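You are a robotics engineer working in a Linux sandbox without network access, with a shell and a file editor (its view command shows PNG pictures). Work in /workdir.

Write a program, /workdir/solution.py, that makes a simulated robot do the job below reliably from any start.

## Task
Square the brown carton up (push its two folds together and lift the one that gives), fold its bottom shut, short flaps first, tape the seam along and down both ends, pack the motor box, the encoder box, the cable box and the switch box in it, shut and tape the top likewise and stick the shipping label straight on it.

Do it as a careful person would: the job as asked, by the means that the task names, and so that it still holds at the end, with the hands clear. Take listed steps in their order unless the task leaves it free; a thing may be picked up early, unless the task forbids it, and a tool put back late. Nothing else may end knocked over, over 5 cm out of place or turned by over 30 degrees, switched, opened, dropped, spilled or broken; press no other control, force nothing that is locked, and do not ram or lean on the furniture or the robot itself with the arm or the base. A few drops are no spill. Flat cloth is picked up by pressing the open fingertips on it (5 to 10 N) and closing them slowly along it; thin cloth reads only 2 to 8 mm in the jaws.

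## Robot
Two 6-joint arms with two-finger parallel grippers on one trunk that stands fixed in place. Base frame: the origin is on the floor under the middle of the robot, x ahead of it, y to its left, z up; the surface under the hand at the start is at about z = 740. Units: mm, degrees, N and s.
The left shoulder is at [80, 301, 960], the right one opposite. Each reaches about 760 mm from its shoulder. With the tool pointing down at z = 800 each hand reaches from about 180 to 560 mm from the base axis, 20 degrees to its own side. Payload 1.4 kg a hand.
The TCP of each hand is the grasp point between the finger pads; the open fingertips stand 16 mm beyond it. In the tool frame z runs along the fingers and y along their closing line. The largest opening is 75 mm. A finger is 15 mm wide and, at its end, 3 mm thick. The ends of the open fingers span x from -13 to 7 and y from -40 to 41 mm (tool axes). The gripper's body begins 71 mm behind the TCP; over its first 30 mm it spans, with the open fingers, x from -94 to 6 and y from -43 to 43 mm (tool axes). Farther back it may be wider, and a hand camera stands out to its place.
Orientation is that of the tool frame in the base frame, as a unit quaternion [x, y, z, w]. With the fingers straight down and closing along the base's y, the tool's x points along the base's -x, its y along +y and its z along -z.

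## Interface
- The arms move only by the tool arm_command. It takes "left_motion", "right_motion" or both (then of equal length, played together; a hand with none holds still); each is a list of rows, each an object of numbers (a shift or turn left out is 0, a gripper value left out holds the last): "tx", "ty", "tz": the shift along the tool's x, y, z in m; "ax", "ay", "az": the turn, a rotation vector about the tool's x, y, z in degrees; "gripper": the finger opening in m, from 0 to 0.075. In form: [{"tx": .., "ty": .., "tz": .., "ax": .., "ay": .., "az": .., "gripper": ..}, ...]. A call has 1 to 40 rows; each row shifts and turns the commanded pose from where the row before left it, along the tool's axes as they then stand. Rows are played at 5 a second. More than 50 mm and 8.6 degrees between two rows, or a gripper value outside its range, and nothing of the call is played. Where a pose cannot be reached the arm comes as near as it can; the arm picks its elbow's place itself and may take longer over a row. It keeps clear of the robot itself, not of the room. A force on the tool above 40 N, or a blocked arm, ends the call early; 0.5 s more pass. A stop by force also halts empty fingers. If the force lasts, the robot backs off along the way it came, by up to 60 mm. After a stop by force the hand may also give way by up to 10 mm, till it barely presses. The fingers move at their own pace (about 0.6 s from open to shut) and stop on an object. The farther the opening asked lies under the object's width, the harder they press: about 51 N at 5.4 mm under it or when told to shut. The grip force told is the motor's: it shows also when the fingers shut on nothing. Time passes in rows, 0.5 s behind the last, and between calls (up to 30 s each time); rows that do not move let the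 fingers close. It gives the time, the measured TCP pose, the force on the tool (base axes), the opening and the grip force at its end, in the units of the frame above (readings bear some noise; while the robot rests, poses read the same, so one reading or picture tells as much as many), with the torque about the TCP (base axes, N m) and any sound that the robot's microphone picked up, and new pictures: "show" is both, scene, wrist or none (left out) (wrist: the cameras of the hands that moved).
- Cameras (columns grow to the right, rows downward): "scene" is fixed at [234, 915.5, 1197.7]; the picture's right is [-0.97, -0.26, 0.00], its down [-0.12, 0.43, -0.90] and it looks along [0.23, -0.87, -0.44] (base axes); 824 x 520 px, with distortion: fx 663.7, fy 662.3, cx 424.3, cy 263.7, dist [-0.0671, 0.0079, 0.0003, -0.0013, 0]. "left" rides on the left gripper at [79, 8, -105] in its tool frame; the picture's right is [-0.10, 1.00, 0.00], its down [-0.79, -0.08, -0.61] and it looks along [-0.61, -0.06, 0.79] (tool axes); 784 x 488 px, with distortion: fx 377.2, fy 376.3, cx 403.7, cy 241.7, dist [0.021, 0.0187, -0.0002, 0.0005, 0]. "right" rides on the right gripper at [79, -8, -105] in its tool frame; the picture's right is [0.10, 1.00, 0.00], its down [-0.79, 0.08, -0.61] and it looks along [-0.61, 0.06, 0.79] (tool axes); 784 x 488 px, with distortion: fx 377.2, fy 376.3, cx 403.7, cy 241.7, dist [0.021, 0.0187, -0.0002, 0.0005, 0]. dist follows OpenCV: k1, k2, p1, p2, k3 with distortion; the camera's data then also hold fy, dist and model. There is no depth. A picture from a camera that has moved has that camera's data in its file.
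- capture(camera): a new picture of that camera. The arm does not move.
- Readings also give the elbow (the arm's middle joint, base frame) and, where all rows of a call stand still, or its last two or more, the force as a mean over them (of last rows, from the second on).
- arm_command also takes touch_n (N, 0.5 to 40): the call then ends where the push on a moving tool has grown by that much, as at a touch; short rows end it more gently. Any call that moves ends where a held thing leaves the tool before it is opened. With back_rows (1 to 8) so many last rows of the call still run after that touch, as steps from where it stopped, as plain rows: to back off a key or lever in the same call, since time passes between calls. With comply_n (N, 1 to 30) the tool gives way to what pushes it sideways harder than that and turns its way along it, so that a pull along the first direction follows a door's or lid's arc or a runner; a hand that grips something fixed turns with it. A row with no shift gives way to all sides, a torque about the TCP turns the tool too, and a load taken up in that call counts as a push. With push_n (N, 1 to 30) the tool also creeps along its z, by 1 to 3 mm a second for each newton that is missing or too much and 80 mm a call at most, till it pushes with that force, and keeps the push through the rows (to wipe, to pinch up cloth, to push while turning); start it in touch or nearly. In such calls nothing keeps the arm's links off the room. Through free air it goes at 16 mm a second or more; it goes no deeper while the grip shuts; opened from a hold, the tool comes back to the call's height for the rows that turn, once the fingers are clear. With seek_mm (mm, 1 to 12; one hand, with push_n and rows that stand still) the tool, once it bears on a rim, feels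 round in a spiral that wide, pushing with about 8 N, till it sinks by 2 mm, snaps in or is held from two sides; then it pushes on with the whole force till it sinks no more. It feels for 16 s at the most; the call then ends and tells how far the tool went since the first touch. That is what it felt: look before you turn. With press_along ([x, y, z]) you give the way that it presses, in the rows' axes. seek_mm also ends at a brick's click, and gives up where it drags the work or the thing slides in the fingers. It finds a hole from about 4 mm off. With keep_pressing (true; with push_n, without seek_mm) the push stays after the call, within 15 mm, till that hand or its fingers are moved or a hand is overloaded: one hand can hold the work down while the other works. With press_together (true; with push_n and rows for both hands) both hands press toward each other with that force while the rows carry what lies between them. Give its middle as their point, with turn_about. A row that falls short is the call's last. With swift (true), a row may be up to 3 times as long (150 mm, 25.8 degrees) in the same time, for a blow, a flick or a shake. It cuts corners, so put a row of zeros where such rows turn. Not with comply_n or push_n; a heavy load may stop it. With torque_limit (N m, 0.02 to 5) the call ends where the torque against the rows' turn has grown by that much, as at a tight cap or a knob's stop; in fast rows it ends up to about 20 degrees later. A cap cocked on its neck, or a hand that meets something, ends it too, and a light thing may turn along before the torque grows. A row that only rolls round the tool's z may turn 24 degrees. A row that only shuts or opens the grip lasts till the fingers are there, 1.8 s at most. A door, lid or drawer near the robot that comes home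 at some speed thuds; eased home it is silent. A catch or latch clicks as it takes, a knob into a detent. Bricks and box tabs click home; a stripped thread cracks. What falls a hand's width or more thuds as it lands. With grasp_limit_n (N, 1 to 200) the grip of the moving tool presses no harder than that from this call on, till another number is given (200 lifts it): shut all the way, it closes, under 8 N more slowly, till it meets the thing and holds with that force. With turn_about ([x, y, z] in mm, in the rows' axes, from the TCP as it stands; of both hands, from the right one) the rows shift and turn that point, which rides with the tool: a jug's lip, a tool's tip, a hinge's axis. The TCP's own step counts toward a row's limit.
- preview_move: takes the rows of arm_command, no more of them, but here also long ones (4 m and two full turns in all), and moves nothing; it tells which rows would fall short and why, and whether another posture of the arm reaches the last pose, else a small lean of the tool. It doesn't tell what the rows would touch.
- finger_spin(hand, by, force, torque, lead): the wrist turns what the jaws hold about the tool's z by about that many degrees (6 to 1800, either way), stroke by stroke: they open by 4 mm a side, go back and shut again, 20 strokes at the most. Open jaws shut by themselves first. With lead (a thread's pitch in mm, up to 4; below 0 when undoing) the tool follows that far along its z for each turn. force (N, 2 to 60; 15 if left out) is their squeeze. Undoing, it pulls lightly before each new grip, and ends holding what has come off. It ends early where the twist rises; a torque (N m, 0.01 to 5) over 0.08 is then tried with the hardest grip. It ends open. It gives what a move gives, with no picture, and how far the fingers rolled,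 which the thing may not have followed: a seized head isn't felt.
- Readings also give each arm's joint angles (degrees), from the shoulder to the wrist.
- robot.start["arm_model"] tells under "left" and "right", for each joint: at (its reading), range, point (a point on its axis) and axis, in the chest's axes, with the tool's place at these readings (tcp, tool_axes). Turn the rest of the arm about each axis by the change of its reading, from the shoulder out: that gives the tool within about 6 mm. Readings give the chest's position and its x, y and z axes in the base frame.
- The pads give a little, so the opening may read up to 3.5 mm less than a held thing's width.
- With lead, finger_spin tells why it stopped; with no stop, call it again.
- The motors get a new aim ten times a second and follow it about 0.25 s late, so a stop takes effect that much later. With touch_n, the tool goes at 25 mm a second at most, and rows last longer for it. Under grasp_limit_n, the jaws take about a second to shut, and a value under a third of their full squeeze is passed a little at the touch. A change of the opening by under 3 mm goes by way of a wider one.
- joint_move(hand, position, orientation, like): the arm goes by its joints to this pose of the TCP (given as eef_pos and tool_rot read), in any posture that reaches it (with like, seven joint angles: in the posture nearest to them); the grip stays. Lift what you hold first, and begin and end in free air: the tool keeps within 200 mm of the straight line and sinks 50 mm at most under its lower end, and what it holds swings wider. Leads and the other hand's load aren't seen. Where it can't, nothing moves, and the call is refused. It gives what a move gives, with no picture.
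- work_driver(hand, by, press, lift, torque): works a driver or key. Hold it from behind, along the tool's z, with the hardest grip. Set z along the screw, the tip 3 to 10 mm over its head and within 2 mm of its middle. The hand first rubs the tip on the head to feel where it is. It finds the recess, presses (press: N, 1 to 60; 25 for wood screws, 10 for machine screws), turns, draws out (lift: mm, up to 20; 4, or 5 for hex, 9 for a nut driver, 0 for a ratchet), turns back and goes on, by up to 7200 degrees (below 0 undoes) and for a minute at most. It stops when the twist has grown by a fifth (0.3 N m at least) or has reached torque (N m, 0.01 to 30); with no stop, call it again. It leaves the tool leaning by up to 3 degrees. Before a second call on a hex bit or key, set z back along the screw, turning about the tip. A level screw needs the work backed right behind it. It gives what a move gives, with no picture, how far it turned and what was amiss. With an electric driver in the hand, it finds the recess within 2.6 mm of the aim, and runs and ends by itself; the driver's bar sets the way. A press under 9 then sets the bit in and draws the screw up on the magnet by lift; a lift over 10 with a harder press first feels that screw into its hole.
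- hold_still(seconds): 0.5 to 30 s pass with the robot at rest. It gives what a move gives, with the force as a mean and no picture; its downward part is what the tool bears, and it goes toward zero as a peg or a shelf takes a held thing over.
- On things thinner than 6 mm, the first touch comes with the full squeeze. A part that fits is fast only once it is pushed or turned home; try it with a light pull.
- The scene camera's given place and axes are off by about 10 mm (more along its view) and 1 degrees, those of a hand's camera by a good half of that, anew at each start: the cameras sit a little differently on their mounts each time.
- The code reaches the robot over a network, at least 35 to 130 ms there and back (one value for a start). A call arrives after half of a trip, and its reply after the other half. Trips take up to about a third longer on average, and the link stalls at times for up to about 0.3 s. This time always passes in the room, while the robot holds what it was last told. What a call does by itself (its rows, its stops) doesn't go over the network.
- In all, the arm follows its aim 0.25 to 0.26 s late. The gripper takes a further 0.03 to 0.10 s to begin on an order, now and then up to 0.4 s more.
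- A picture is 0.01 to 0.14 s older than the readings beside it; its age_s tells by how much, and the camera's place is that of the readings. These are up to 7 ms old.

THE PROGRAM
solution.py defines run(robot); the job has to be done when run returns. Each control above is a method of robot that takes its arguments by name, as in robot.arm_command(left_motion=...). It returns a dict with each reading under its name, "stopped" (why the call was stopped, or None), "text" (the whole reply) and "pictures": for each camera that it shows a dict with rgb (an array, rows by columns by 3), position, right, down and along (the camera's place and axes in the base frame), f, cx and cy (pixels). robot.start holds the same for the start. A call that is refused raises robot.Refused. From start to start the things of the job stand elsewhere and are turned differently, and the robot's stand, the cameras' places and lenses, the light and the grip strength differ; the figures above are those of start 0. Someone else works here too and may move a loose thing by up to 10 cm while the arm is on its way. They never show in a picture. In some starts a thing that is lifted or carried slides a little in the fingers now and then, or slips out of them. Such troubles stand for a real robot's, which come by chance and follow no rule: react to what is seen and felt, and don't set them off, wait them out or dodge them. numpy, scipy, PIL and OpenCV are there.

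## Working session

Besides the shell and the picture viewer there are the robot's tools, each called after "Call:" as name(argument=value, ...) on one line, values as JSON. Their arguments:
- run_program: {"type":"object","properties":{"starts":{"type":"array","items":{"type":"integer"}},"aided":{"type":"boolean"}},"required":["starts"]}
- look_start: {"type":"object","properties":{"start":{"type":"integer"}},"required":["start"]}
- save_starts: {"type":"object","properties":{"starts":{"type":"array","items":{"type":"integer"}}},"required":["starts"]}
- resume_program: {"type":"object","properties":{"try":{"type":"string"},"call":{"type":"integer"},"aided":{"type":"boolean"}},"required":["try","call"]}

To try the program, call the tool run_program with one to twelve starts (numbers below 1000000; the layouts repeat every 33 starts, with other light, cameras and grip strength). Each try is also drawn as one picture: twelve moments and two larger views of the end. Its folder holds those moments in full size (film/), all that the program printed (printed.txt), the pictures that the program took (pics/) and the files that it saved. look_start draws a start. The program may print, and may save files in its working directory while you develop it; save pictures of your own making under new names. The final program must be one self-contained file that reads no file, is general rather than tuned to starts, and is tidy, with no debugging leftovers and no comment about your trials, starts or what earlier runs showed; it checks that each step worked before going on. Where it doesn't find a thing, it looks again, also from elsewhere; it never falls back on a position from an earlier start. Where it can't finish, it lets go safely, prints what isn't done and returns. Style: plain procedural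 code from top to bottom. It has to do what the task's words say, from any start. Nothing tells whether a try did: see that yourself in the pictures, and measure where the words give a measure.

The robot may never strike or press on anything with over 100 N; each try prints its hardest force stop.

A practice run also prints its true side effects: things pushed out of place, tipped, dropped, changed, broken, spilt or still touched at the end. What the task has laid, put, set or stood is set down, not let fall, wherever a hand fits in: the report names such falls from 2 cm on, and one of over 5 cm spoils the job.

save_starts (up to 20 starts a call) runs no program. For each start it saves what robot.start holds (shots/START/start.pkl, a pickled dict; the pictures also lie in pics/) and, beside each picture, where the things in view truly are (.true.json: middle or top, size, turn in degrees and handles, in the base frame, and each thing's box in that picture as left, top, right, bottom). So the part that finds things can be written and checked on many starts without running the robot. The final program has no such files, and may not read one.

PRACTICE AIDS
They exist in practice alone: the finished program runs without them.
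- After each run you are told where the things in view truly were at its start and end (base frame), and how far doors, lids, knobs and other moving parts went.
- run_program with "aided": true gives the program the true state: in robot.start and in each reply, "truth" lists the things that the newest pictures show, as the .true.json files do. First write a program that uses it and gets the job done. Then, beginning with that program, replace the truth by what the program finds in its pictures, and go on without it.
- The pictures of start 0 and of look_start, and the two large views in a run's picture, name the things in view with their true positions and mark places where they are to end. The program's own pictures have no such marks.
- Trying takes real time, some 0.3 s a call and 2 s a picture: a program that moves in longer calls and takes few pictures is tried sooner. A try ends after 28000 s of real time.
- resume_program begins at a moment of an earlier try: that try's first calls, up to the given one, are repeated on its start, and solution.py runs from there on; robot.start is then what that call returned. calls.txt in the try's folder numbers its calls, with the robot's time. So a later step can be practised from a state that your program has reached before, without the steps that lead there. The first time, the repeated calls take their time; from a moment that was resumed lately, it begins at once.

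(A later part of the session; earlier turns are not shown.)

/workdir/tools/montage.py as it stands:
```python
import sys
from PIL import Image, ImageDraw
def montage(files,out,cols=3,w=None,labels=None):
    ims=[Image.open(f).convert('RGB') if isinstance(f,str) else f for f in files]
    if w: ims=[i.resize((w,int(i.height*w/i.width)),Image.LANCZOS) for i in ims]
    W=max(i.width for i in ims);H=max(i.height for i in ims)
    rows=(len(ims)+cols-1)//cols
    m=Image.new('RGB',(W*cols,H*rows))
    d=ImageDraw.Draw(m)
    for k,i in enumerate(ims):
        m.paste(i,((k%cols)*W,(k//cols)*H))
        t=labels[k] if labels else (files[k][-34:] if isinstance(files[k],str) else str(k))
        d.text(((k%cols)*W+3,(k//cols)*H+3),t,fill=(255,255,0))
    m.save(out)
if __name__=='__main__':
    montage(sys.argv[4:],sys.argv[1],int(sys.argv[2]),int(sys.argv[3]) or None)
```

```bash
cd /workdir; cat src/dev.py src/dev2.py; ls -t exp | head -20; cat tools/last.sh; cat tools/dry.py
```

```text
# ---------------------------------------------------------------- DEV ONLY
import json, pickle, time
np.set_printoptions(precision=1, suppress=True, linewidth=200)
_log = open('log.txt', 'a', buffering=1)
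_n = [0]
def log(*a):
    print(*a, file=_log)
class Spy:
    def __init__(s, r):
        s.r = r; s.start = r.start; s.Refused = r.Refused; s.n = 0; s.truth = r.start.get('truth'); s.t0=time.time(); s.quiet=False
    def __getattr__(s, name):
        def f(**k):
            r = getattr(s.r, name)(**k); s.n += 1
            if 'truth' in r: s.truth = r['truth']
            if 'time' in r:
                keep = {a: b for a, b in state.items() if a not in ('robot', 'reading')}
                why = r.get('stopped') or 'out of reach' in r['text']
                with open('states.pkl', 'ab') as fh:
                    pickle.dump((s.n, r['time'], r['left_eef_pos'], r['right_eef_pos'], keep, [x for x in SIDES if why and x + '_motion' in k]), fh)
                o = {a: b for a, b in k.items() if 'motion' not in a}
                t = f"#{s.n} t={r['time']} rt={time.time()-s.t0:.0f} {o if o else ''}"
                for side in SIDES:
                    if side + '_motion' in k or name != 'arm_command':
                        state['reading'] = r; p = measured(side)[0]; e = p - state['aim'][side][0]
                        t += f" {side[0].upper()}{p} e{e} F{np.array(r[side+'_wrist_force'])} w{r[side+'_gripper_width']}"
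                extra = [l for l in r['text'].split('\n') if not l.startswith(('left_', 'right_', 'time', 'chest', 'left joints', 'right joints'))]
                if not s.quiet or why: log(t, ' ; '.join(extra).replace('the force on the tool changed by as much as was asked; the commanded pose now lies on the row\'s line, as far along as the tool got','touch'))
            return r
        return f
def snap(*cams, tag=''):
    out = []
    for c in cams:
        pic = picture(c); _n[0] += 1
        name = f's{_n[0]:02d}_{tag}_{c}'
        cv2.imwrite(name + '.png', pic['rgb'][..., ::-1])
        d = {k: v for k, v in pic.items() if k != 'rgb'}
        pickle.dump({'cam': d, 'truth': state['robot'].truth, 'reading': {k: v for k, v in state['reading'].items() if k not in ('pictures', 'text', 'truth')}}, open(name + '.pkl', 'wb'))
        log('snap', name, 'call', state['robot'].n); out.append(pic)
    return out
def truth(name=None):
    T = {t['name']: t for t in state['robot'].truth}
    return T if name is None else T.get(name)
def logtruth(key='carton'):
    o = []
    for n, t in sorted(truth().items()):
        if key in n and 'inside' not in n:
            n = n.replace('brown carton ', '')
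            o.append(f"{''.join(w[:2] for w in n.split() if w != 'flap')}={t['now']:.1f}" if 'now' in t else f"{n}@{t.get('centre', t.get('top'))} yaw{t['yaw']} tilt{t.get('tilt')}")
    log('   TRUE', ' '.join(o))
def side_tilt(deg): return turn(X, deg) @ DOWN

def dev_resume(robot):
    """restore the state of the try that is being resumed"""
    import glob
    r = robot.start; state.update(robot=Spy(robot), reading=r)
    for f in sorted(glob.glob('/workdir/runs/*/states.pkl'), reverse=True):
        C = []
        with open(f, 'rb') as fh:
            while True:
                try: n, t, lp, rp, keep, lost = pickle.load(fh)
                except Exception: break
                e = np.abs(np.r_[lp, rp] - np.r_[r['left_eef_pos'], r['right_eef_pos']]).max()
                if abs(t - r["time"]) < 25 and e < 4.0: C.append((abs(t - r['time']) + 5*e, t, keep, lost, n))
        if C:
            _, t, keep, lost, n = min(C, key=lambda c: c[0])
            state.update(keep); state['robot'].n = n
            if 'errors' not in keep: state.update(pickle.load(open('/workdir/cal4.pkl','rb'))); lost = SIDES
            for side in lost: resync(side)
            log('resumed', f, n); return True
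    raise RuntimeError('NO STATE FOUND')
def look_pose(side, target, dist, az, el, roll=0):
    d = np.cos(np.radians(el))*heading(az) - np.sin(np.radians(el))*Z
    R = tool(d, -Z*np.cos(np.radians(el)) - heading(az)*np.sin(np.radians(el)))
    R = turn(d, roll) @ R @ turn(Y, 22)
    cam = target - dist*d
    return cam - R @ vec(79, 8*SIGN[side], -105), R
def tilted(az, tilt, roll=0):
    """tool leaning from straight down toward azimuth az"""
    return turn(Z, az) @ turn(Y, -tilt) @ DOWN @ turn(Z, roll)

_play = play
def play(paths, grips=None, **options):
    for side, path in paths.items():
        m = [margin(side, *pose) for pose in path]
        if min(m) < 3:
            k = int(np.argmin(m)); log('   LOW MARGIN', side, round(min(m), 1), path[k][0], joints_for(side, *path[k]))
    return _play(paths, grips, **options)
def carton_log(keys=('wall',)):
    o = []
    for n, t in sorted(truth().items()):
        if n == 'brown carton': o.append(f"c{t.get('centre')} yaw{t['yaw']} tilt{t.get('tilt')}")
        elif 'now' in t and any(k in n for k in keys) and 'back wall' not in n: o.append(f"{''.join(w[:2] for w in n.split()[2:] if w != 'flap')}={t['now']:.1f}")
    log('   TRUE', ' '.join(o))

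def gun_log():
    for n,t in truth().items():
        if 'tape' in n: log('   TRUE',{k:v for k,v in t.items() if k not in('box','size')})

SHOW=None
def dev(tag, cams=('scene',)):
    if SHOW is None or tag in SHOW:
        snap(*cams, tag=tag); carton_log(('left wall','flap') if FLAPS else ('left wall',))
FLAPS=False
def look_pose(side, target, distance, azimuth, elevation, roll=0.0, off=28):
    d = np.cos(np.radians(elevation)) * heading(azimuth) - np.sin(np.radians(elevation)) * Z
    R = turn(d, roll) @ tool(d, -Z) @ turn(Y, off)
    return at(target - distance * d, R, (79, 8 * SIGN[side], -105))
def look_both(target):
    el=np.interp(target[2],(800,870),(44,35))
    swing(grips={'left':75,'right':75},**{s:look_pose(s,target,455,-66*SIGN[s],el,25*SIGN[s]) for s in SIDES})
LOOK={'lying':830,'inverted':870,'upright':820}
def true_place(stage, guess=None, tag='loc'):
    """middle of the walls on the table, and yaw"""
    if guess is not None: look_both(guess+(LOOK[stage]-TABLE)*Z)
    snap('left','right','scene',tag=tag); carton_log(('left wall','flap'))
    t=truth('brown carton'); yaw=wrap(t['yaw']+65,180)-65; u,v=axes_of(yaw); c=vec(*t['centre'][:2],TABLE)
    if stage=='lying':
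        w=truth('brown carton left wall') or truth('brown carton right wall') or {'now':90}
        return note(c+85*np.cos(np.radians(w['now']))*u,yaw,stage)
    return note(c+(87 if stage=='inverted' else -87)*v,yaw,stage)
def true_gun():
    g=truth('red tape gun'); return vec(*g['handles'][0][:2],TABLE), g['yaw']
def roller_log(m,yaw,top):
    u,v=axes_of(yaw); c=vec(m[0],m[1],top); r=tip('right',ROLLER)-c; R=measured('right')[1]@TOOL_IN_GUN.T; F=force('right'); tr=''
    gg=truth('red tape gun')
    if gg:
        h=vec(*gg['handles'][0]); dd=vec(*gg['centre'])-h; ff=np.arctan2(dd@u,-dd[2])-np.arctan2(18,94)
        a=-np.cos(ff)*Z+np.sin(ff)*u; b=np.sin(ff)*Z+np.cos(ff)*u; q=h+235*a-33.5*b-c; tr=f'true lean {np.degrees(ff):.0f} s {-q@u:.0f} z {q[2]:.0f}'
    log(f'   ROLLER s {-r@u:.0f} v {r@v:.0f} z {r[2]:.0f} lean {np.degrees(np.arctan2(R[:,0]@u,-R[2,0])):.0f}',tr,'F',np.round([-F@u,F@v,F[2]],1))

def note(m,yaw,stage,shut=False):
    if stage!='lying' and not shut:
        k='bottom' if stage=='inverted' else 'top'; w=truth(f'brown carton front {k} flap') or truth(f'brown carton back {k} flap'); shut=bool(w and w['now']>80)
    state['room']['carton']=(m,yaw,124,136 if stage=='lying' else 89,{'lying':918,'inverted':1012-82*shut,'upright':930-82*shut}[stage])
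    return m,yaw
_fp=free_path
def free_path(ends,widths,moving):
    t=time.process_time(); j=_fp(ends,widths,moving); g=gaps_along(j,widths,moving); t=time.process_time()-t
    N=['arms']+[s[0]+':'+n for s in moving for n in {**FIXTURES,**state['room']}]; w=lambda r: f'{r.min():.0f} {N[r.argmin()]}'
    if t>0.5 or g.min()<15: log(f'   PLAN {sys._getframe(2).f_code.co_name} {t:.1f}s gap {w(g.min(0))} ends {w(g[0])}, {w(g[-1])}')
    return j
import sys
def note_gun(handle,yaw):
    f=turn(Z,yaw)
    state['room']['gun']=(handle+f@vec(133,25,0),yaw,54,54,TABLE+58)
    state['room']['handle']=(handle+f@vec(85,-8,0),yaw,160,30,TABLE+50)
def true_boxes():
    for n in BOX_SIZE:
        t=truth(n)
        if t:
            log('   TRUE',n,t['centre'],t['yaw'],t['tilt'])
            if t['centre'][2]<TABLE+BOX_SIZE[n][2]/2+3: note_box(n,vec(*t['centre'][:2],TABLE),t['yaw'])
def dev_roll(point,m,yaw,top):
    u,v=axes_of(yaw); r=tip('right',ROLLER)-m
    log('      ROLL',np.array(point),f's {-r@u:.0f} z {r[2]+TABLE-top:.0f} v {r@v:.0f}')
def view_pose(side,target,distance,azimuth,elevation):
    C=[(abs(d-distance)/5+abs(a)/3+abs(e-elevation)+abs(r)/5,d,azimuth+a,e,r) for d in (distance-100,distance-50,distance,distance+50) for a in range(-60,61,15) for e in range(30,86,8) for r in (0,25,-25)]
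    for _,d,a,e,r in sorted(C):
        p=look_pose(side,target,d,a,e,r)
        if margin(side,*p)>8 and fits(side,[p],75,gap=25): log('   VIEW',d,a,e,r); return p
def dev_load(robot,run,call):
    begin(Spy(robot))
    with open(f'/workdir/runs/{run}/states.pkl','rb') as fh:
        while True:
            try: n,t,lp,rp,keep,lost=pickle.load(fh)
            except EOFError: break
            if n<=call: best=keep
    state.update(best); state['robot'].n=call
    for side in SIDES: resync(side)
def dev_fit(what,place,spread,fitting,n):
    log('   FIT',what,np.round(place,1),'sd',np.round(spread[:3],2),f'share {fitting:.2f} views {n}')
def label_log():
    t=truth('shipping label'); log('   TRUE label',t and {k:v for k,v in t.items() if k not in('box','name','size')})
p23.py
p22.py
p21.py
p20.py
p19.py
p18.py
p17.py
p16.py
p15.py
p14.py
p13.py
p12.py
p11.py
p10.py
p9.py
p8.py
p7.py
p6.py
p4.py
p5.py
#!/bin/bash
# show log of last run and montage of its snaps: last.sh cols width [glob]
cd /workdir; rm -f /tmp/a.png; R=${RUN:-$(ls -d runs/* | tail -1)}; echo $R; cut -c1-${CUT:-260} $R/log.txt | grep -v '^snap' | tail -${TAIL:-60}; cat $R/printed.txt | tail -8; python3 tools/montage.py /tmp/a.png ${1:-3} ${2:-600} $R/${3:-s*}.png
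"""dry run of solution.py with a fake robot: reports low margins and row-limit errors"""
import sys,pickle,numpy as np,os
os.chdir('/tmp'); 
g={'__name__':'x'}; exec(open('/workdir/solution.py').read(),g); globals().update({k:v for k,v in g.items() if not k.startswith('__')})
class Fake:
    Refused=Exception
    def __init__(s):
        s.start=pickle.load(open('/workdir/shots/4/start.pkl','rb')); s.r=dict(s.start); s.t=0
        s.P={d:(np.array(s.r[d+'_eef_pos']),Rotation.from_quat(s.r[d+'_tool_rot']).as_matrix()) for d in SIDES}; s.trace=[]
    def out(s):
        for d in SIDES:
            p,R=s.P[d]; q=joints_for(d,p,R); sg=SIGN[d]
            s.r.update({d+'_eef_pos':list(p),d+'_tool_rot':list(Rotation.from_matrix(R).as_quat()),d+'_joint angles':[-sg*q[0],q[1],0,q[2],q[3],90+sg*q[4],-sg*q[5]]})
        s.r.update(time=round(s.t,1),stopped=None,text=''); return dict(s.r)
    def arm_command(s,**k):
        n=0
        for d in SIDES:
            for r in k.get(d+'_motion',[]):
                p,R=s.P[d]; t=np.array([r['tx'],r['ty'],r['tz']])*1000; a=np.array([r['ax'],r['ay'],r['az']])
                if np.linalg.norm(t)>50 or np.linalg.norm(a)>8.6: print('ROW TOO LONG',d,t,a,p)
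                s.P[d]=(p+R@t,R@from_rotvec(a))
                if 'gripper' in r: s.r[d+'_gripper_width']=r['gripper']*1000
            n=max(n,len(k.get(d+'_motion',[])))
        s.t+=n*0.2+0.6; return s.out()
    def hold_still(s,seconds): s.t+=seconds; return s.out()
g['log']=lambda *a: print(*a) if not str(a[0]).startswith('#') else None
g['dev']=lambda *a,**k: None
def fake(): 
    f=Fake(); g['begin'](f); return f
```

```bash
cd /workdir; for f in p14 p16 p17 p18 p19 p20 p21 p22 p23; do echo "== $f"; head -c 1500 exp/$f.py; done
```

```text
== p14
def run(robot):
    global SHOW,OTHER_GRASPS
    dev_resume(robot); state['robot'].quiet=False; SHOW=('slid',)
    note_gun(vec(351,-445,TABLE),49)
    m,yaw=state['room']['carton'][:2]; ts=vec(405,-50,TABLE)
    slide(m,yaw,ts,-37,822); state['room']['carton']=(ts,-37,124,89,930)
    m,yaw=true_place('upright',ts); log(m,yaw); gun_log()
    swing(right=(vec(250,-420,1040),leaning(0,25)))
    def see():
        swing(left=look_pose('left',vec(520,330,750),400,0,56),grips={'left':75}); snap('left',tag='boxes'); true_boxes()
    def pack(n):
        az=grasp_azimuth(n,*state['room'][n][:2],PACKING_GRASP[n]); log('PACK',n,az)
        if az is not None: pack_box(n,az,m,yaw); snap('left',tag='out'); true_boxes(); carton_log(('xx',))
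    pack('motor box')
    SHOW=('pressed',)
    keep=OTHER_GRASPS; OTHER_GRASPS=[]
    log(bring_nearer('cable box',lambda p:p[1]>250),state['room']['cable box']); see()
    log(bring_nearer('switch box',lambda p:p[1]>250),state['room']['switch box']); see()
== p16
def run(robot):
    global SHOW,FLAPS
    dev_load(robot,'068_start4',229); state['robot'].quiet=True; FLAPS=True; SHOW=('short','slid','near70','near90','far80')
    m,yaw=state['room']['carton'][:2]
    pack_box('encoder box',m,yaw)
    sq=vec(400,20,TABLE); ts=vec(425,0,TABLE)
    slide(m,yaw,sq,-90,822,1.5,9); note(sq,-90,'upright')
    m,yaw=true_place('upright',sq); log(m,yaw)
    state['robot'].quiet=False
    fold_short_flaps(m,yaw,848,130); dev('short')
    slide(m,yaw,ts,-42,822,1.5,9); note(ts,-42,'upright')
    m,yaw=true_place('upright',ts); log(m,yaw)
    fold_long_flaps(m,yaw,848); dev('short')
== p17
def run(robot):
    global SHOW,FLAPS
    dev_resume(robot); state['robot'].quiet=True; FLAPS=True; SHOW=()
    note_gun(vec(351,-445,TABLE),49)
    m,yaw=state['room']['carton'][:2]
    sq=vec(400,20,TABLE); ts=vec(425,0,TABLE)
    slide(m,yaw,ts,-42,822); note(ts,-42,'upright')
    m,yaw=true_place('upright',ts); log(m,yaw)
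    def see():
        swing(left=view_pose('left',vec(520,300,750),400,0,56),grips={'left':75}); snap('left',tag='boxes'); true_boxes()
    swing(right=(vec(200,-520,1000),leaning(-40,25)))
    for n in STACKED_ON:
        for k in range(4):
            see(); g=packing_grasp(n,*state['room'][n][:2]); log('PACK',n,g)
            if g: break
            log(bring_nearer(n,lambda p:p[1]>250),state['room'][n])
        pick_box(n,*g); state['robot'].quiet=False
        pack_box(n,g[1],m,yaw); state['robot'].quiet=True
    swing(left=view_pose('left',m+10*Z,380,-42,70),grips={'left':75}); snap('left',tag='inside'); true_boxes(); carton_log(('xx',))
== p18
def run(robot):
    global SHOW,FLAPS
    dev_resume(robot); state['robot'].quiet=True; FLAPS=True; SHOW=('short','pre','near90','far80')
    m,yaw=state['room']['carton'][:2]
    sq=vec(400,20,TABLE); ts=vec(425,0,TABLE)
    slide(m,yaw,sq,-90,822,1.5,9); note(sq,-90,'upright')
    m,yaw=true_place('upright',sq); log(m,yaw); true_boxes()
    fold_short_flaps(m,yaw,848,True); dev('short')
    slide(m,yaw,ts,-42,822,1.5,9); note(ts,-42,'upright')
    m,yaw=true_place('upright',ts); log(m,yaw)
    state['robot'].quiet=False
    fold_long_flaps(m,yaw,848,True); dev('short')
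== p19
def run(robot):
    global SHOW,FLAPS
    dev_resume(robot); FLAPS=True; SHOW=('tape_up','tape_half','tape_wall','tape_end','tape_cut','done')
    m,yaw=vec(423.6,4.4,740),-44; note(m,yaw,'upright')
    slide(m,yaw,vec(435,-10,740),-35,812,1.5,9); note(vec(435,-10,740),-35,'upright')
    m,yaw=true_place('upright',vec(435,-10,740)); log(m,yaw)
    state['robot'].quiet=True
    if abs(yaw+35)>4: return
    fold_long_flaps(m,yaw,848,True); m,yaw=true_place('upright'); log(m,yaw)
    h,gy=true_gun(); log(h,gy); state['room'].pop('gun'); state['room'].pop('handle')
    take_gun(h,gy); state['robot'].quiet=False
    lay_tape(m+4*axes_of(yaw)[1],yaw,848); state['robot'].quiet=True
    rest('left'); lay_gun_down(h,gy); note_gun(h,gy)
    true_place('upright',m); gun_log()
== p20
def label_pose(edge, azimuth, back=0.0, lift=0.0, tilt=66, roll=90):
    return at(edge + (17 - back) * heading(azimuth) + lift * Z, leaning(azimuth, tilt, roll), (-3, 0, 15))
def label_log():
    t=truth('shipping label'); log('   TRUE label',t and {k:v for k,v in t.items() if k not in('box','name')})
def run(robot):
    global SHOW,FLAPS
    dev_resume(robot); FLAPS=True; SHOW=()
    m,yaw=vec(432.9,-5.4,740),-36; note(m,yaw,'upright',True); state['robot'].quiet=True
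    goal=vec(400,20,740)
    slide(m,yaw,goal,-90,812,1.5,9); note(goal,-90,'upright',True)
    m,yaw=true_place('upright',goal); log(m,yaw); state['robot'].quiet=False
    c,az=vec(625,-335,815),0; edge=c-57*heading(az)
    swing(right=label_pose(edge,az,60,30),left=view_pose('left',edge,450,-60,40),grips={'right':24})
    move(speed=80,right=label_pose(edge,az,35))
    snap('scene','right',tag='before')
    move(speed=40,right=label_pose(edge,az,0))
    snap('scene','right',tag='at')
    grip(2,right=0); snap('scene','right',tag='shut'); label_log()
    move(speed=30,right=label_pose(edge,az,15,10)); snap('scene',tag='p1'); label_log()
    move(speed=40,right=label_pose(edge,az,35,40)); snap('scene',tag='p2'); label_log()
    move(speed=60,right=label_pose(edge,az,70,100)); snap('scene','right','left',tag='p3'); label_log()
== p21
VIEWS=[(-15,-8,91,78,5,-14),(12,20,62,70,0,0)]+[(56, -25, 105, 75, -13, -103), (-13, 17, 102, 74, 48, -102), (59, -39, 158, 21, -26, -101), (-2, -40, 150, 42, 31, -95), (27, 39, 70, 76, 14, -71), (-53, -17, 156, 66, 57, -13), (21, -6, 120, 55, 19, -5), (16, 30, 88, 64, 34, 59), (13, -37, 155, 23, 33, 99), (70, -40, 142, 46, -28, 102)]+[(-42,3,98,69,28,-69),(-12,40,75,-15,8,90)]
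def run(robot):
    begin(Spy(robot)); state['robot'].quiet=True
    state['room']={'things':(vec(500,0,0),0,600,900,830),'board':(vec(900,0,0),0,330,260,1020)}
    snap('left','right',tag='cal')
    for q in VIEWS[:-1]:
        q=vec(*q); swing(left=pose_for('left',q*vec(-1,1,1,1,-1,-1)),right=pose_for('right',q)); snap('left','right',tag='cal')
    snap('scene',tag='end')
== p22
def label_log():
    t=truth('shipping label'); log('   TRUE label',t and {k:v for k,v in t.items() if k not in('box','name')})
def run(robot):
    global SHOW,FLAPS
    dev_resume(robot); FLAPS=True; SHOW=(); state['robot'].quiet=True
    state['room']['board']=(vec(860,20,740),-90,215,100,1010); state['room']['feeder']=(vec(651,-335,740),-90,60,60,815)
    m,yaw=vec(432.9,-5.4,740),-36; note(m,yaw,'upright',True)
    goal=vec(400,20,740)
    slide(m,yaw,goal,-90,812,1.5,9); note(goal,-90,'upright',True)
    look_both(goal+60*Z); V=[snapshot(s) for s in SIDES]; p=locate(V,standing_carton(848,0),'card',around(goal,-90)); note(vec(*p[:2],740),p[2],'upright',True); carton_log()
    swing(right=view_pose('right',vec(400,-350,770),380,-10,62)); snap('right',tag='gun'); g=gun_in([snapshot('right')]); gun_log()
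    shift_gun(vec(*g[:2],740),g[2],vec(305,-389,740),10); note_gun(vec(305,-389,740),10)
    swing(right=view_pose('right',vec(625,-335,815),260,0,55),grips={'right':75}); snap('right',tag='label'); v=snapshot('right'); p=label_in([v]); gun_log()
    log(refine([v],LABEL_ON_FEEDER,'white',np.r_[p,0]))
    az=p[2]+90; end=vec(*p[:2],815)-57*heading(az); G=label_grasp(end,az); log(G); state['robot'].quiet=False
    swing(right=label_pose(end,az,G,50,60),left=view_pose('left',end,450,-60,40),grips={'right':34})
    move(speed=80,right=label_pose(end,az,G,35,2))
    move(speed=40,right=label_pose(end,az,G))
    snap('right','left',tag='at')
    grip(2,right=0); snap('right',tag=== p23
_dev=dev
def dev(tag,cams=('scene',)):
    snap(*cams[::-1],tag=tag); label_log()
def run(robot):
    dev_resume(robot); state['carried']['right']=[(-3,0,z,38) for z in (45,85)]
    rest('left')
    stick_label(vec(405.7,23,740),-91.3,90); state['carried']['right']=[]
    look_both(vec(405,23,800)); dev('end',('left','right')); carton_log()
```

```bash
cd /workdir; cat tools/off.py; cat /tmp/lay.py | head -30; python3 /tmp/lay.py | head -80
```

```text
"""offline access to saved views"""
import sys,pickle,numpy as np,os,glob,json,time
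os.chdir('/tmp')
G=globals(); exec(open('/workdir/solution.py').read(),G)
def load_view(f):
    d=pickle.load(open(f,'rb')); side=f[:-4].split('_')[-1]; shot=dict(d['cam'],rgb=cv2.imread(f[:-4]+'.png')[...,::-1].copy())
    state['reading']=d['reading']; G['picture']=lambda c:shot
    if side not in state['mount']:
        p,R=pose_for(side,read_joints(side)); p=p-state['errors'][side][SEAT]; state['mount'][side]=R.T@(shot['position']-p),R.T@camera_axes(shot)
    v=snapshot(side); v['rgb']=shot['rgb']; v['file']=f; v['truth']={t['name']:t for t in d['truth'] or []}; return v
def reset():
    state.update(aim={},sent={},room={},mount={},load=dict.fromkeys(SIDES),errors={s:np.zeros(16) for s in SIDES},carried={s:[] for s in SIDES},greys={s:[] for s in SIDES})
reset()
def load_run(run,pat='cal'):
    return [load_view(f) for f in sorted(glob.glob(f'/workdir/runs/{run}/s*_{pat}_*.pkl')) if 'scene' not in f]
def all_truth(V):
    T={}
    for v in V: T.update(v['truth'])
    return T
def draw(v,items,cam=None,gain=1.3):
    im=np.clip(v['rgb'][...,::-1]*gain,0,255).astype('uint8'); cam=cam or camera_pose(v)
    fr=cv2.resize(v['free'].astype('uint8'),v['shape'][::-1],interpolation=cv2.INTER_NEAREST); im[fr==0]//=2; im[fr==0,0]+=60
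    for shape,colour,place in items:
        P,px,n,ok=find_edges(v,cam,shape,place,colour,5)
        for p,o,q in zip(project(v,cam,placed(P,place)),ok,px):
            cv2.circle(im,tuple((p*8).astype(int)),12,(0,255,0) if o and np.linalg.norm(p-q)<2 else (0,255,255) if o else (255,0,255),-1,shift=3)
    return im
def montage(ims,cols,w,f='/tmp/a.png'):
    ims=[cv2.resize(i,(w,int(w*i.shape[0]/i.shape[1])),interpolation=cv2.INTER_AREA) for i in ims]; ims+=[ims[0]*0]*(-len(ims)%cols)
    cv2.imwrite(f,np.vstack([np.hstack(ims[k:k+cols]) for k in range(0,len(ims),cols)]))
def crop(v,shape,colour,place,size=200,gain=1.3):
    cam=camera_pose(v); px=project(v,cam,placed(np.concatenate(shape),place)); c=(px.min(0)+px.max(0))/2; h=max((px.max(0)-px.min(0)).max()*.65,20); k=size/(2*h)
    im=np.clip(v['rgb'][...,::-1]*gain,0,255).astype('uint8'); fr=cv2.resize(v['free'].astype('uint8'),v['shape'][::-1],interpolation=cv2.INTER_NEAREST); im[fr==0]//=2; im[fr==0,0]+=60
    M=np.array([[k,0,-k*(c[0]-h)],[0,k,-k*(c[1]-h)]]); im=cv2.warpAffine(im,M,(size,size),flags=cv2.INTER_LINEAR); m=cv2.warpAffine(layer(v,colour)[0],M,(size,size))/255
    cv2.drawContours(im,cv2.findContours((m>.5).astype('uint8'),cv2.RETR_LIST,cv2.CHAIN_APPROX_NONE)[0],-1,(255,255,0),1)
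    P,q,n,ok=find_edges(v,cam,shape,place,colour,5)
    for p,o,e in zip(project(v,cam,placed(P,place)) if len(P) else [],ok,q):
        cv2.circle(im,tuple((M@np.r_[p,1]*8).astype(int)),12,(0,255,0) if o and np.linalg.norm(p-e)<3 else (0,255,255) if o else (255,0,255),-1,shift=3)
    cv2.putText(im,os.path.basename(v['file'])[1:3]+v['side'][0],(2,12),0,.4,(255,255,255),1)
    return im
import json,glob,numpy as np
for s in range(33):
    T={}
    for f in glob.glob(f'/workdir/shots/{s}/**/*.true.json',recursive=True):
        for t in json.load(open(f))['things']: T[t['name']]=t
    def p(n,h=False):
        t=T.get(n)
        if not t: return '       -      '
        c=t['handles'][0] if h else t.get('centre',t.get('top'))
        return f"{c[0]:4.0f},{c[1]:4.0f},{t['yaw']:4.0f}"
    c=T.get('brown carton',{'yaw':0,'centre':[-85,0]}); a=np.radians(c['yaw']); m=np.array(c['centre'][:2])+85*np.array([np.cos(a),np.sin(a)])
    print(f"{s:2d} F{m[0]:4.0f},{m[1]:4.0f},{c['yaw']:4.0f} G{p('red tape gun',True)} L{p('shipping label')} M{p('motor box')} E{p('encoder box')} C{p('cable box')} S{p('switch box')} D{p('white dish')[:9]}", [(n,*map(int,T[n].get('centre',T[n].get('top'))[:2])) for n in T if not any(k in n for k in('carton','box','label','gun','white dish','tennis'))])
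 0 F 440,  65,-117 G       -       L 706,-357, -86 M 312, 371,-100 E 396, 385, -99 C 511, 357,-138 S 596, 461,-160 D 454, 564 []
 1 F 286,-124, -91 G       -       L 656,-417,-118 M 211, 176,  66 E 404, 232,  84 C 517, 330, 125 S 523, 217,  58 D 289, 427 []
 2 F 426,  39,-105 G       -       L 697,-267,-120 M 361, 415,-143 E 488, 348,-172 C 537, 467,  48 S 664,   4, 120 D 371, 565 []
 3 F   0,   0,   0 G       -       L 641,-358, -79 M 420, 379,  95 E 419, 265, -25 C 520, 133, -61 S 588, 311,-163 D       -  []
 4 F 430,  20, -90 G       -       L 625,-335, -90 M 492, 329, -51 E 512, 459, -89 C 634, 184,-118 S 625, 440, 146 D 360, 500 [('blue shorts', 26, 643)]
 5 F 404,-124, -89 G       -       L 674,-455, -65 M 368, 275,-101 E 567, 377,-148 C 331, 159, 175 S 465, 256, 105 D       -  []
 6 F 494, -32, -94 G       -       L 795,-330, -52 M 495, 327, -90 E 765, 400,  33 C 651, 413, -29 S 602, 273,  14 D 494, 485 []
 7 F 331,  40, -71 G       -       L 580,-300,-120 M 347, 329,-115 E 543,  27, 178 C 538, 203, -13 S 523, 314,-103 D       -  []
 8 F 430, -30, -90 G       -       L 625,-385, -90 M 316, 315,  42 E 464, 268, 155 C 639,  77,-105 S 702, 307, 176 D 360, 450 []
 9 F 365,   4, -96 G       -       L 726,-396, -63 M 288, 292,  92 E 528, 293, 171 C 389, 352,  86 S 692, 279,   5 D       -  []
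10 F 372,  59, -92 G 312,-291,  13 L 669,-229,-118 M 336, 328,  -4 E 614, 541,  35 C 475, 400,  12 S 581, 364, 157 D       -  []
11 F 430,  70, -90 G       -       L 625,-285, -90 M 372, 340, -24 E 679, 442,-167 C 646, 346, -10 S 500, 509,-127 D 360, 550 []
12 F 392, -21, -90 G       -       L 593,-336, -89 M 233, 270, 118 E 346, 307,-133 C 630, 293,-133 S 477, 247, -26 D       -  []
13 F 480, -80, -90 G       -       L 675,-435, -90 M 383, 212, -75 E 717, 323, 171 C 593, 239,   8 S 693,  21, 166 D 410, 400 []
14 F 444, -62,-102 G       -       L 700,-355, -90 M 308, 253,  48 E 468, 280, -88 C 578, 389,  76 S 552, 245,  76 D 347, 439 []
15 F 408,  -5, -96 G       -       L 689,-316,-117 M 267, 330, 105 E 370, 295,  80 C 698, 312,-172 S 468, 389, 143 D 281, 508 []
16 F 435,  34, -84 G       -       L 661,-305, -95 M 394, 357,  22 E 650, 477, 119 C 638, 320,-173 S 751, 454, -69 D       -  []
17 F 288, -40, -78 G       -       L 546,-375, -71 M 288, 220,   5 E 421, 314, -60 C 481,  41,  -8 S 537, 201,  78 D       -  []
18 F 404, -76, -60 G       -       L 660,-328,-120 M 443, 234,-151 E 590, 137, 171 C 601, 227, -19 S 641, 449, -29 D 461, 443 []
19 F 358, -80, -90 G       -       L 628,-349, -78 M 221, 200, -45 E 467, 249, 100 C 523, 363,-163 S 254, 326, -60 D       -  []
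20 F 500, -75, -81 G       -       L 739,-400,-112 M 364, 247,  96 E 668, 386,-119 C 640, 262,-174 S 460, 190,  19 D 492, 500 [('blue shorts', 126, 593)]
21 F 467,  33, -90 G       -       L 629,-348, -78 M 305, 279,-170 E 437, 309,-113 C 525, 335, -89 S 614, 353, -18 D 375, 482 []
22 F 507, -52, -65 G       -       L 738,-399, -62 M 447, 255,  84 E 636, 341,-117 C 677, 220, 157 S 574, 216, -78 D 484, 468 [('blue shorts', 126, 593)]
23 F 409,-141,-129 G 342,-458,  13 L 659,-389,-107 M 296, 283,-160 E 436, 169, 157 C 413, 280, 124 S 576, 335, -81 D       -  []
24 F 373,  87,-119 G       -       L 627,-343, -68 M 212, 380,-150 E 316, 383, -84 C 473, 391, -53 S 585, 413,  72 D 237, 509 []
25 F 319,  31, -92 G       -       L 641,-307,-121 M 238, 343,  59 E 538, 250, 150 C 634, 367,  22 S 368, 314,-167 D       -  []
26 F 377, -25, -84 G       -       L 677,-350,-103 M 414, 311,   4 E 575, 245, -40 C 546, 373, -56 S 695, 242,-117 D       -  []
27 F 351, -57, -86 G 312,-416,   5 L 638,-391,-111 M 329, 257,-110 E 633, 169, 126 C 520, 209,-126 S 624, -67,  21 D       -  []
28 F 380, -80, -90 G       -       L 575,-435, -90 M 474, 350,-173 E 229, 172, 162 C 588, 158, 125 S 333, 211, -59 D       -  []
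29 F 368,-115, -94 G       -       L 561,-380, -84 M 341, 247, -79 E 587, 318,  86 C 454, 167, -56 S 495, 345,  76 D       -  []
30 F 465, -78,-101 G       -       L 703,-403,-102 M 317, 227, -75 E 667, 184, -20 C 475, 273, 162 S 616, 336, -90 D       -  []
31 F 340, -39, -85 G       -       L 584,-429, -58 M 309, 309, -17 E 419, 353, 113 C 486, 250,  90 S 541, 119, -48 D 299, 458 []
32 F 430,  20, -90 G       -       L 625,-335, -90 M 305, 281,  22 E 636, 195,  38 C 482, 326, -70 S 610, 419, -69 D       -  []
```

View /workdir/start0/pics/000_scene.png

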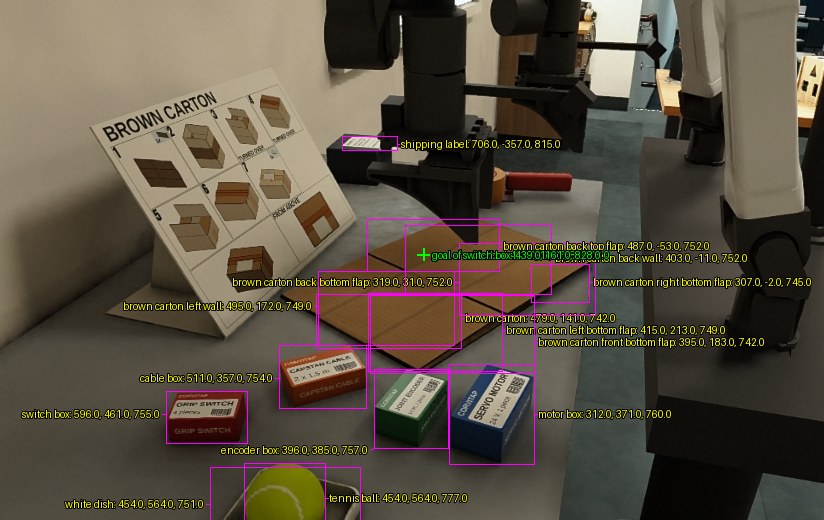

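```bash
cd /workdir; ls runs | tail -12; for f in p9 p10 p11 p12 p13; do echo "== $f"; head -c 1800 exp/$f.py; echo; done; cat /tmp/f4.py | head -40
```

```text
076_start4
077_start4
078_start4
079_start4
080_start4
081_start4
082_start0
082_start4
082_start6
082_start8
083_start4
084_start4
== p9
def run(robot):
    dev_resume(robot); state['robot'].quiet=True
    m,yaw=vec(368,-56,TABLE),-49; u,v=axes_of(yaw)
    def go(*points,speed=50):
        move(speed=speed, right=[roller_pose(m, yaw, 930, *p) for p in points]); r=tip('right',ROLLER)-m
        rip='rip' in state['reading']['text']; log(points[-1],f's {-r@u:.0f} z {r[2]-190:.0f}',[l for l in state['reading']['text'].split('\n') if 'heard' in l]); return -r@u,rip
    s,_=go((8,12,15,0,6))
    for F in (1.5,3):
        go((s,12,15,0,F)); s2,rip=go((s+20,12,15,0,F))
        if not rip: go((s,12,15,0,F)); go((s,12,15,0,6)); s2,rip=go((s+10,12,15,0,6))
        s=s2
    s,_=go((s,12,15,0,6))
    for gap in (30,24,18,12):
        go((s,12,15),(s,26,15),(s+gap,26,15),(s+gap,12,15)); s1,r1=go((s+gap,12,15,0,6)); s2,rip=go((s+gap+14,12,15,0,6))
        log('gap',round(s1-s),r1,rip)
        if rip or r1: break
        go((s2,12,15),(s2,26,15),(s,26,15))
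    snap('scene',tag='end')

== p10
def run(robot):
    global FLAPS,SHOW
    dev_resume(robot); state['robot'].quiet=True
    m,yaw,top=vec(403.9,-44.7,TABLE),-35,930; u,v=axes_of(yaw)
    state['load']['right']=GUN_WEIGHT; state['carried']['right']=GUN_BALLS
    def where():
        r=tip('right',ROLLER)-m; return vec(-r@u, r[2]-190)
    def go(*points,speed=50):
        why=move(speed=speed, right=[roller_pose(m, yaw, 930, *p) for p in points]); r=tip('right',ROLLER)-m
        rip='rip' in state['reading']['text']; log(f"#{state['robot'].n}",np.array(points[-1]),f's {-r@u:.0f} z {r[2]-190:.0f} v {r@v:.0f}',[l for l in state['reading']['text'].split('\n') if 'heard' in l],why or ''); return rip
    def look(tag):
        snap('scene',tag=tag); carton_log(('flap',)); roller_log(m,yaw,930)
    swing(right=roller_pose(m, yaw, top, -185, 40, 0))
    go((-170,-62,0),speed=130)
    go((-136,-62,0,6.5),speed=60); wall=where()[0]; look('touch')
    go((wall,-30,0,6.5,-0.5))
    zc=-30+(-5-where()[1])
    go((wall,zc,0,6.5,-0.5))
    for k in range(2):
        e=-5-where()[1]
        if e>3: zc+=e; go((wall,zc,0,6.5,-0.5))
    look('edge')
    go((wall-4,-5,0),(wall-4,22,2),(wall+19,24,4),speed=80)
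    e=wall+19-where()[0]
    go((wall+19+e,12,4,0,8)); look('landed')
    go((wall+45+e,12,5,0,8))
    go((-10,12,10,0,8)); look('half')

== p11
def run(robot):
    global FLAPS,SHOW
    dev_resume(robot); state['robot'].quiet=True
    m,yaw,top=vec(403.9,-44.7,TABLE),-35,930; u,v=axes_of(yaw); middle=m
    def where():
        r=tip('right',ROLLER)-m; return vec(-r@u, r[2]-190)
    def go(*points,speed=50):
        why=move(speed=speed, right=[roller_pose(m, yaw, 930, *p) for p in points]); r=tip('right',ROLLER)-m
        rip='rip' in state['reading']['text']; log(f"#{state['robot'].n}",np.array(points[-1]),f's {-r@u:.0f} z {r[2]-190:.0f} v {r@v:.0f}',[l for l in state['reading']['text'].split('\n') if 'heard' in l or 'leant' in l],why or ''); return rip
    def look(tag):
        snap('scene',tag=tag); carton_log(('flap',)); roller_log(m,yaw,930)
    def steady(push=0.0, lift=0.0, aside=0.0):
        spot = middle + (top + 2 + lift - TABLE) * Z - 30 * u + (28 + aside) * v
        return pressing("left", at(spot, leaning(-90, 55, -42)), -push * (Z + 0.2 * u))
    off = far_flap_pose(middle, yaw, top, 90, gap=2)
    move(speed=100, left=[off, shifted(off, 20 * Z - 20 * u)])
    move(left=steady(lift=30, aside=75), grips={"left": 0})
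    look('off')
    go((40, 12, 25, 0, 8), (95, 12, 38, 0, 8),speed=70)
    look('top')
    move(left=steady(lift=18))
    move(speed=60, left=steady(20))
    sc=95+(111-where()[0])
    go((sc,12,42,0,8)); look('edge')
    go((113,14,44),(125,22,46),(146,18,50),(146,-8,55),speed=80)
    e=-8-where()[1]
    go((136,-8+e,55,-7)); look('wall')
    go((136,-30+e,55,-7))
    go((136,-66,55,-7)); look('end')
    go((136, -60, 55), (165, -60, 46), (195, -60, 35), (235, -58, 23), speed=100); look('cut')
    move(left=[steady(), steady(lift=40, aside=40)]); look('done')

== p12
def run(robot):
    global SHOW
    dev_resume(robot); state['robot'].quiet=False; SHOW=('held','down','slid')
    m,yaw,top=vec(403,-46,TABLE),-35,930; u,v=axes_of(yaw); middle=m
    state['room']['carton']=(m,yaw,124,89,930)
    swing(left=REST['left'])
    lay_gun_down(vec(356,-430,TABLE),54); gun_log()
    m,yaw=true_place('inverted',m); log(m,yaw); gun_log()
    slide(m,yaw,vec(400,0,TABLE),-90,890); state['room']['carton']=(vec(400,0,TABLE),-90,124,89,930)
    m,yaw=true_place('inverted',vec(400,0,TABLE)); log(m,yaw); gun_log()
    station=vec(400,0,TABLE)
    quarter_turn(m,yaw,station,'inverted','lying',136,89,(-20,0))
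    state['room']['carton']=(station,-90,124,136,918)
    look_both(station+90*Z); snap('left','right','scene',tag='lying'); carton_log(('left wall','flap')); log(truth('brown carton'))

== p13
def run(robot):
    global SHOW
    dev_resume(robot); state['robot'].quiet=False; SHOW=('held','down')
    note_gun(vec(399,-355,TABLE)-turn(Z,52)@vec(94,18,0),52); state['room']['dish']=(vec(360,500,0),-90,55,55,812)
    m,yaw=vec(384,-1,TABLE),-89; station=vec(385,25,TABLE)
    quarter_turn(m,yaw,station+vec(12,0,0),'lying','upright',89,54,(-30,25))
    state['room']['carton']=(station,-90,124,89,930)
    m,yaw=true_place('upright',station); log(m,yaw); gun_log(); true_boxes()
    swing(right=REST['right'])

exec(open('/workdir/tools/off.py').read())
resync=lambda s:None; log=print
V=load_run('082_start4'); calibrate(V); pickle.dump({k:state[k] for k in('errors','mount','greys')},open('/workdir/cal4.pkl','wb')); ims=[]
print({s:np.median(state['greys'][s],0) for s in SIDES}, np.array(state['greys']['left'])[:,2])
for f in ('s05_before_right','s07_at_right'):
    v=load_view(f'/workdir/runs/081_start4/{f}.pkl'); r=refine([v],LABEL_ON_FEEDER,'white',vec(625,-335,-90,0),(30,20,12,8,5)); print(r, measured('right')[0]); ims.append(draw(v,[(LABEL_ON_FEEDER,'white',r[0])]))
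montage(ims,2,784)
```

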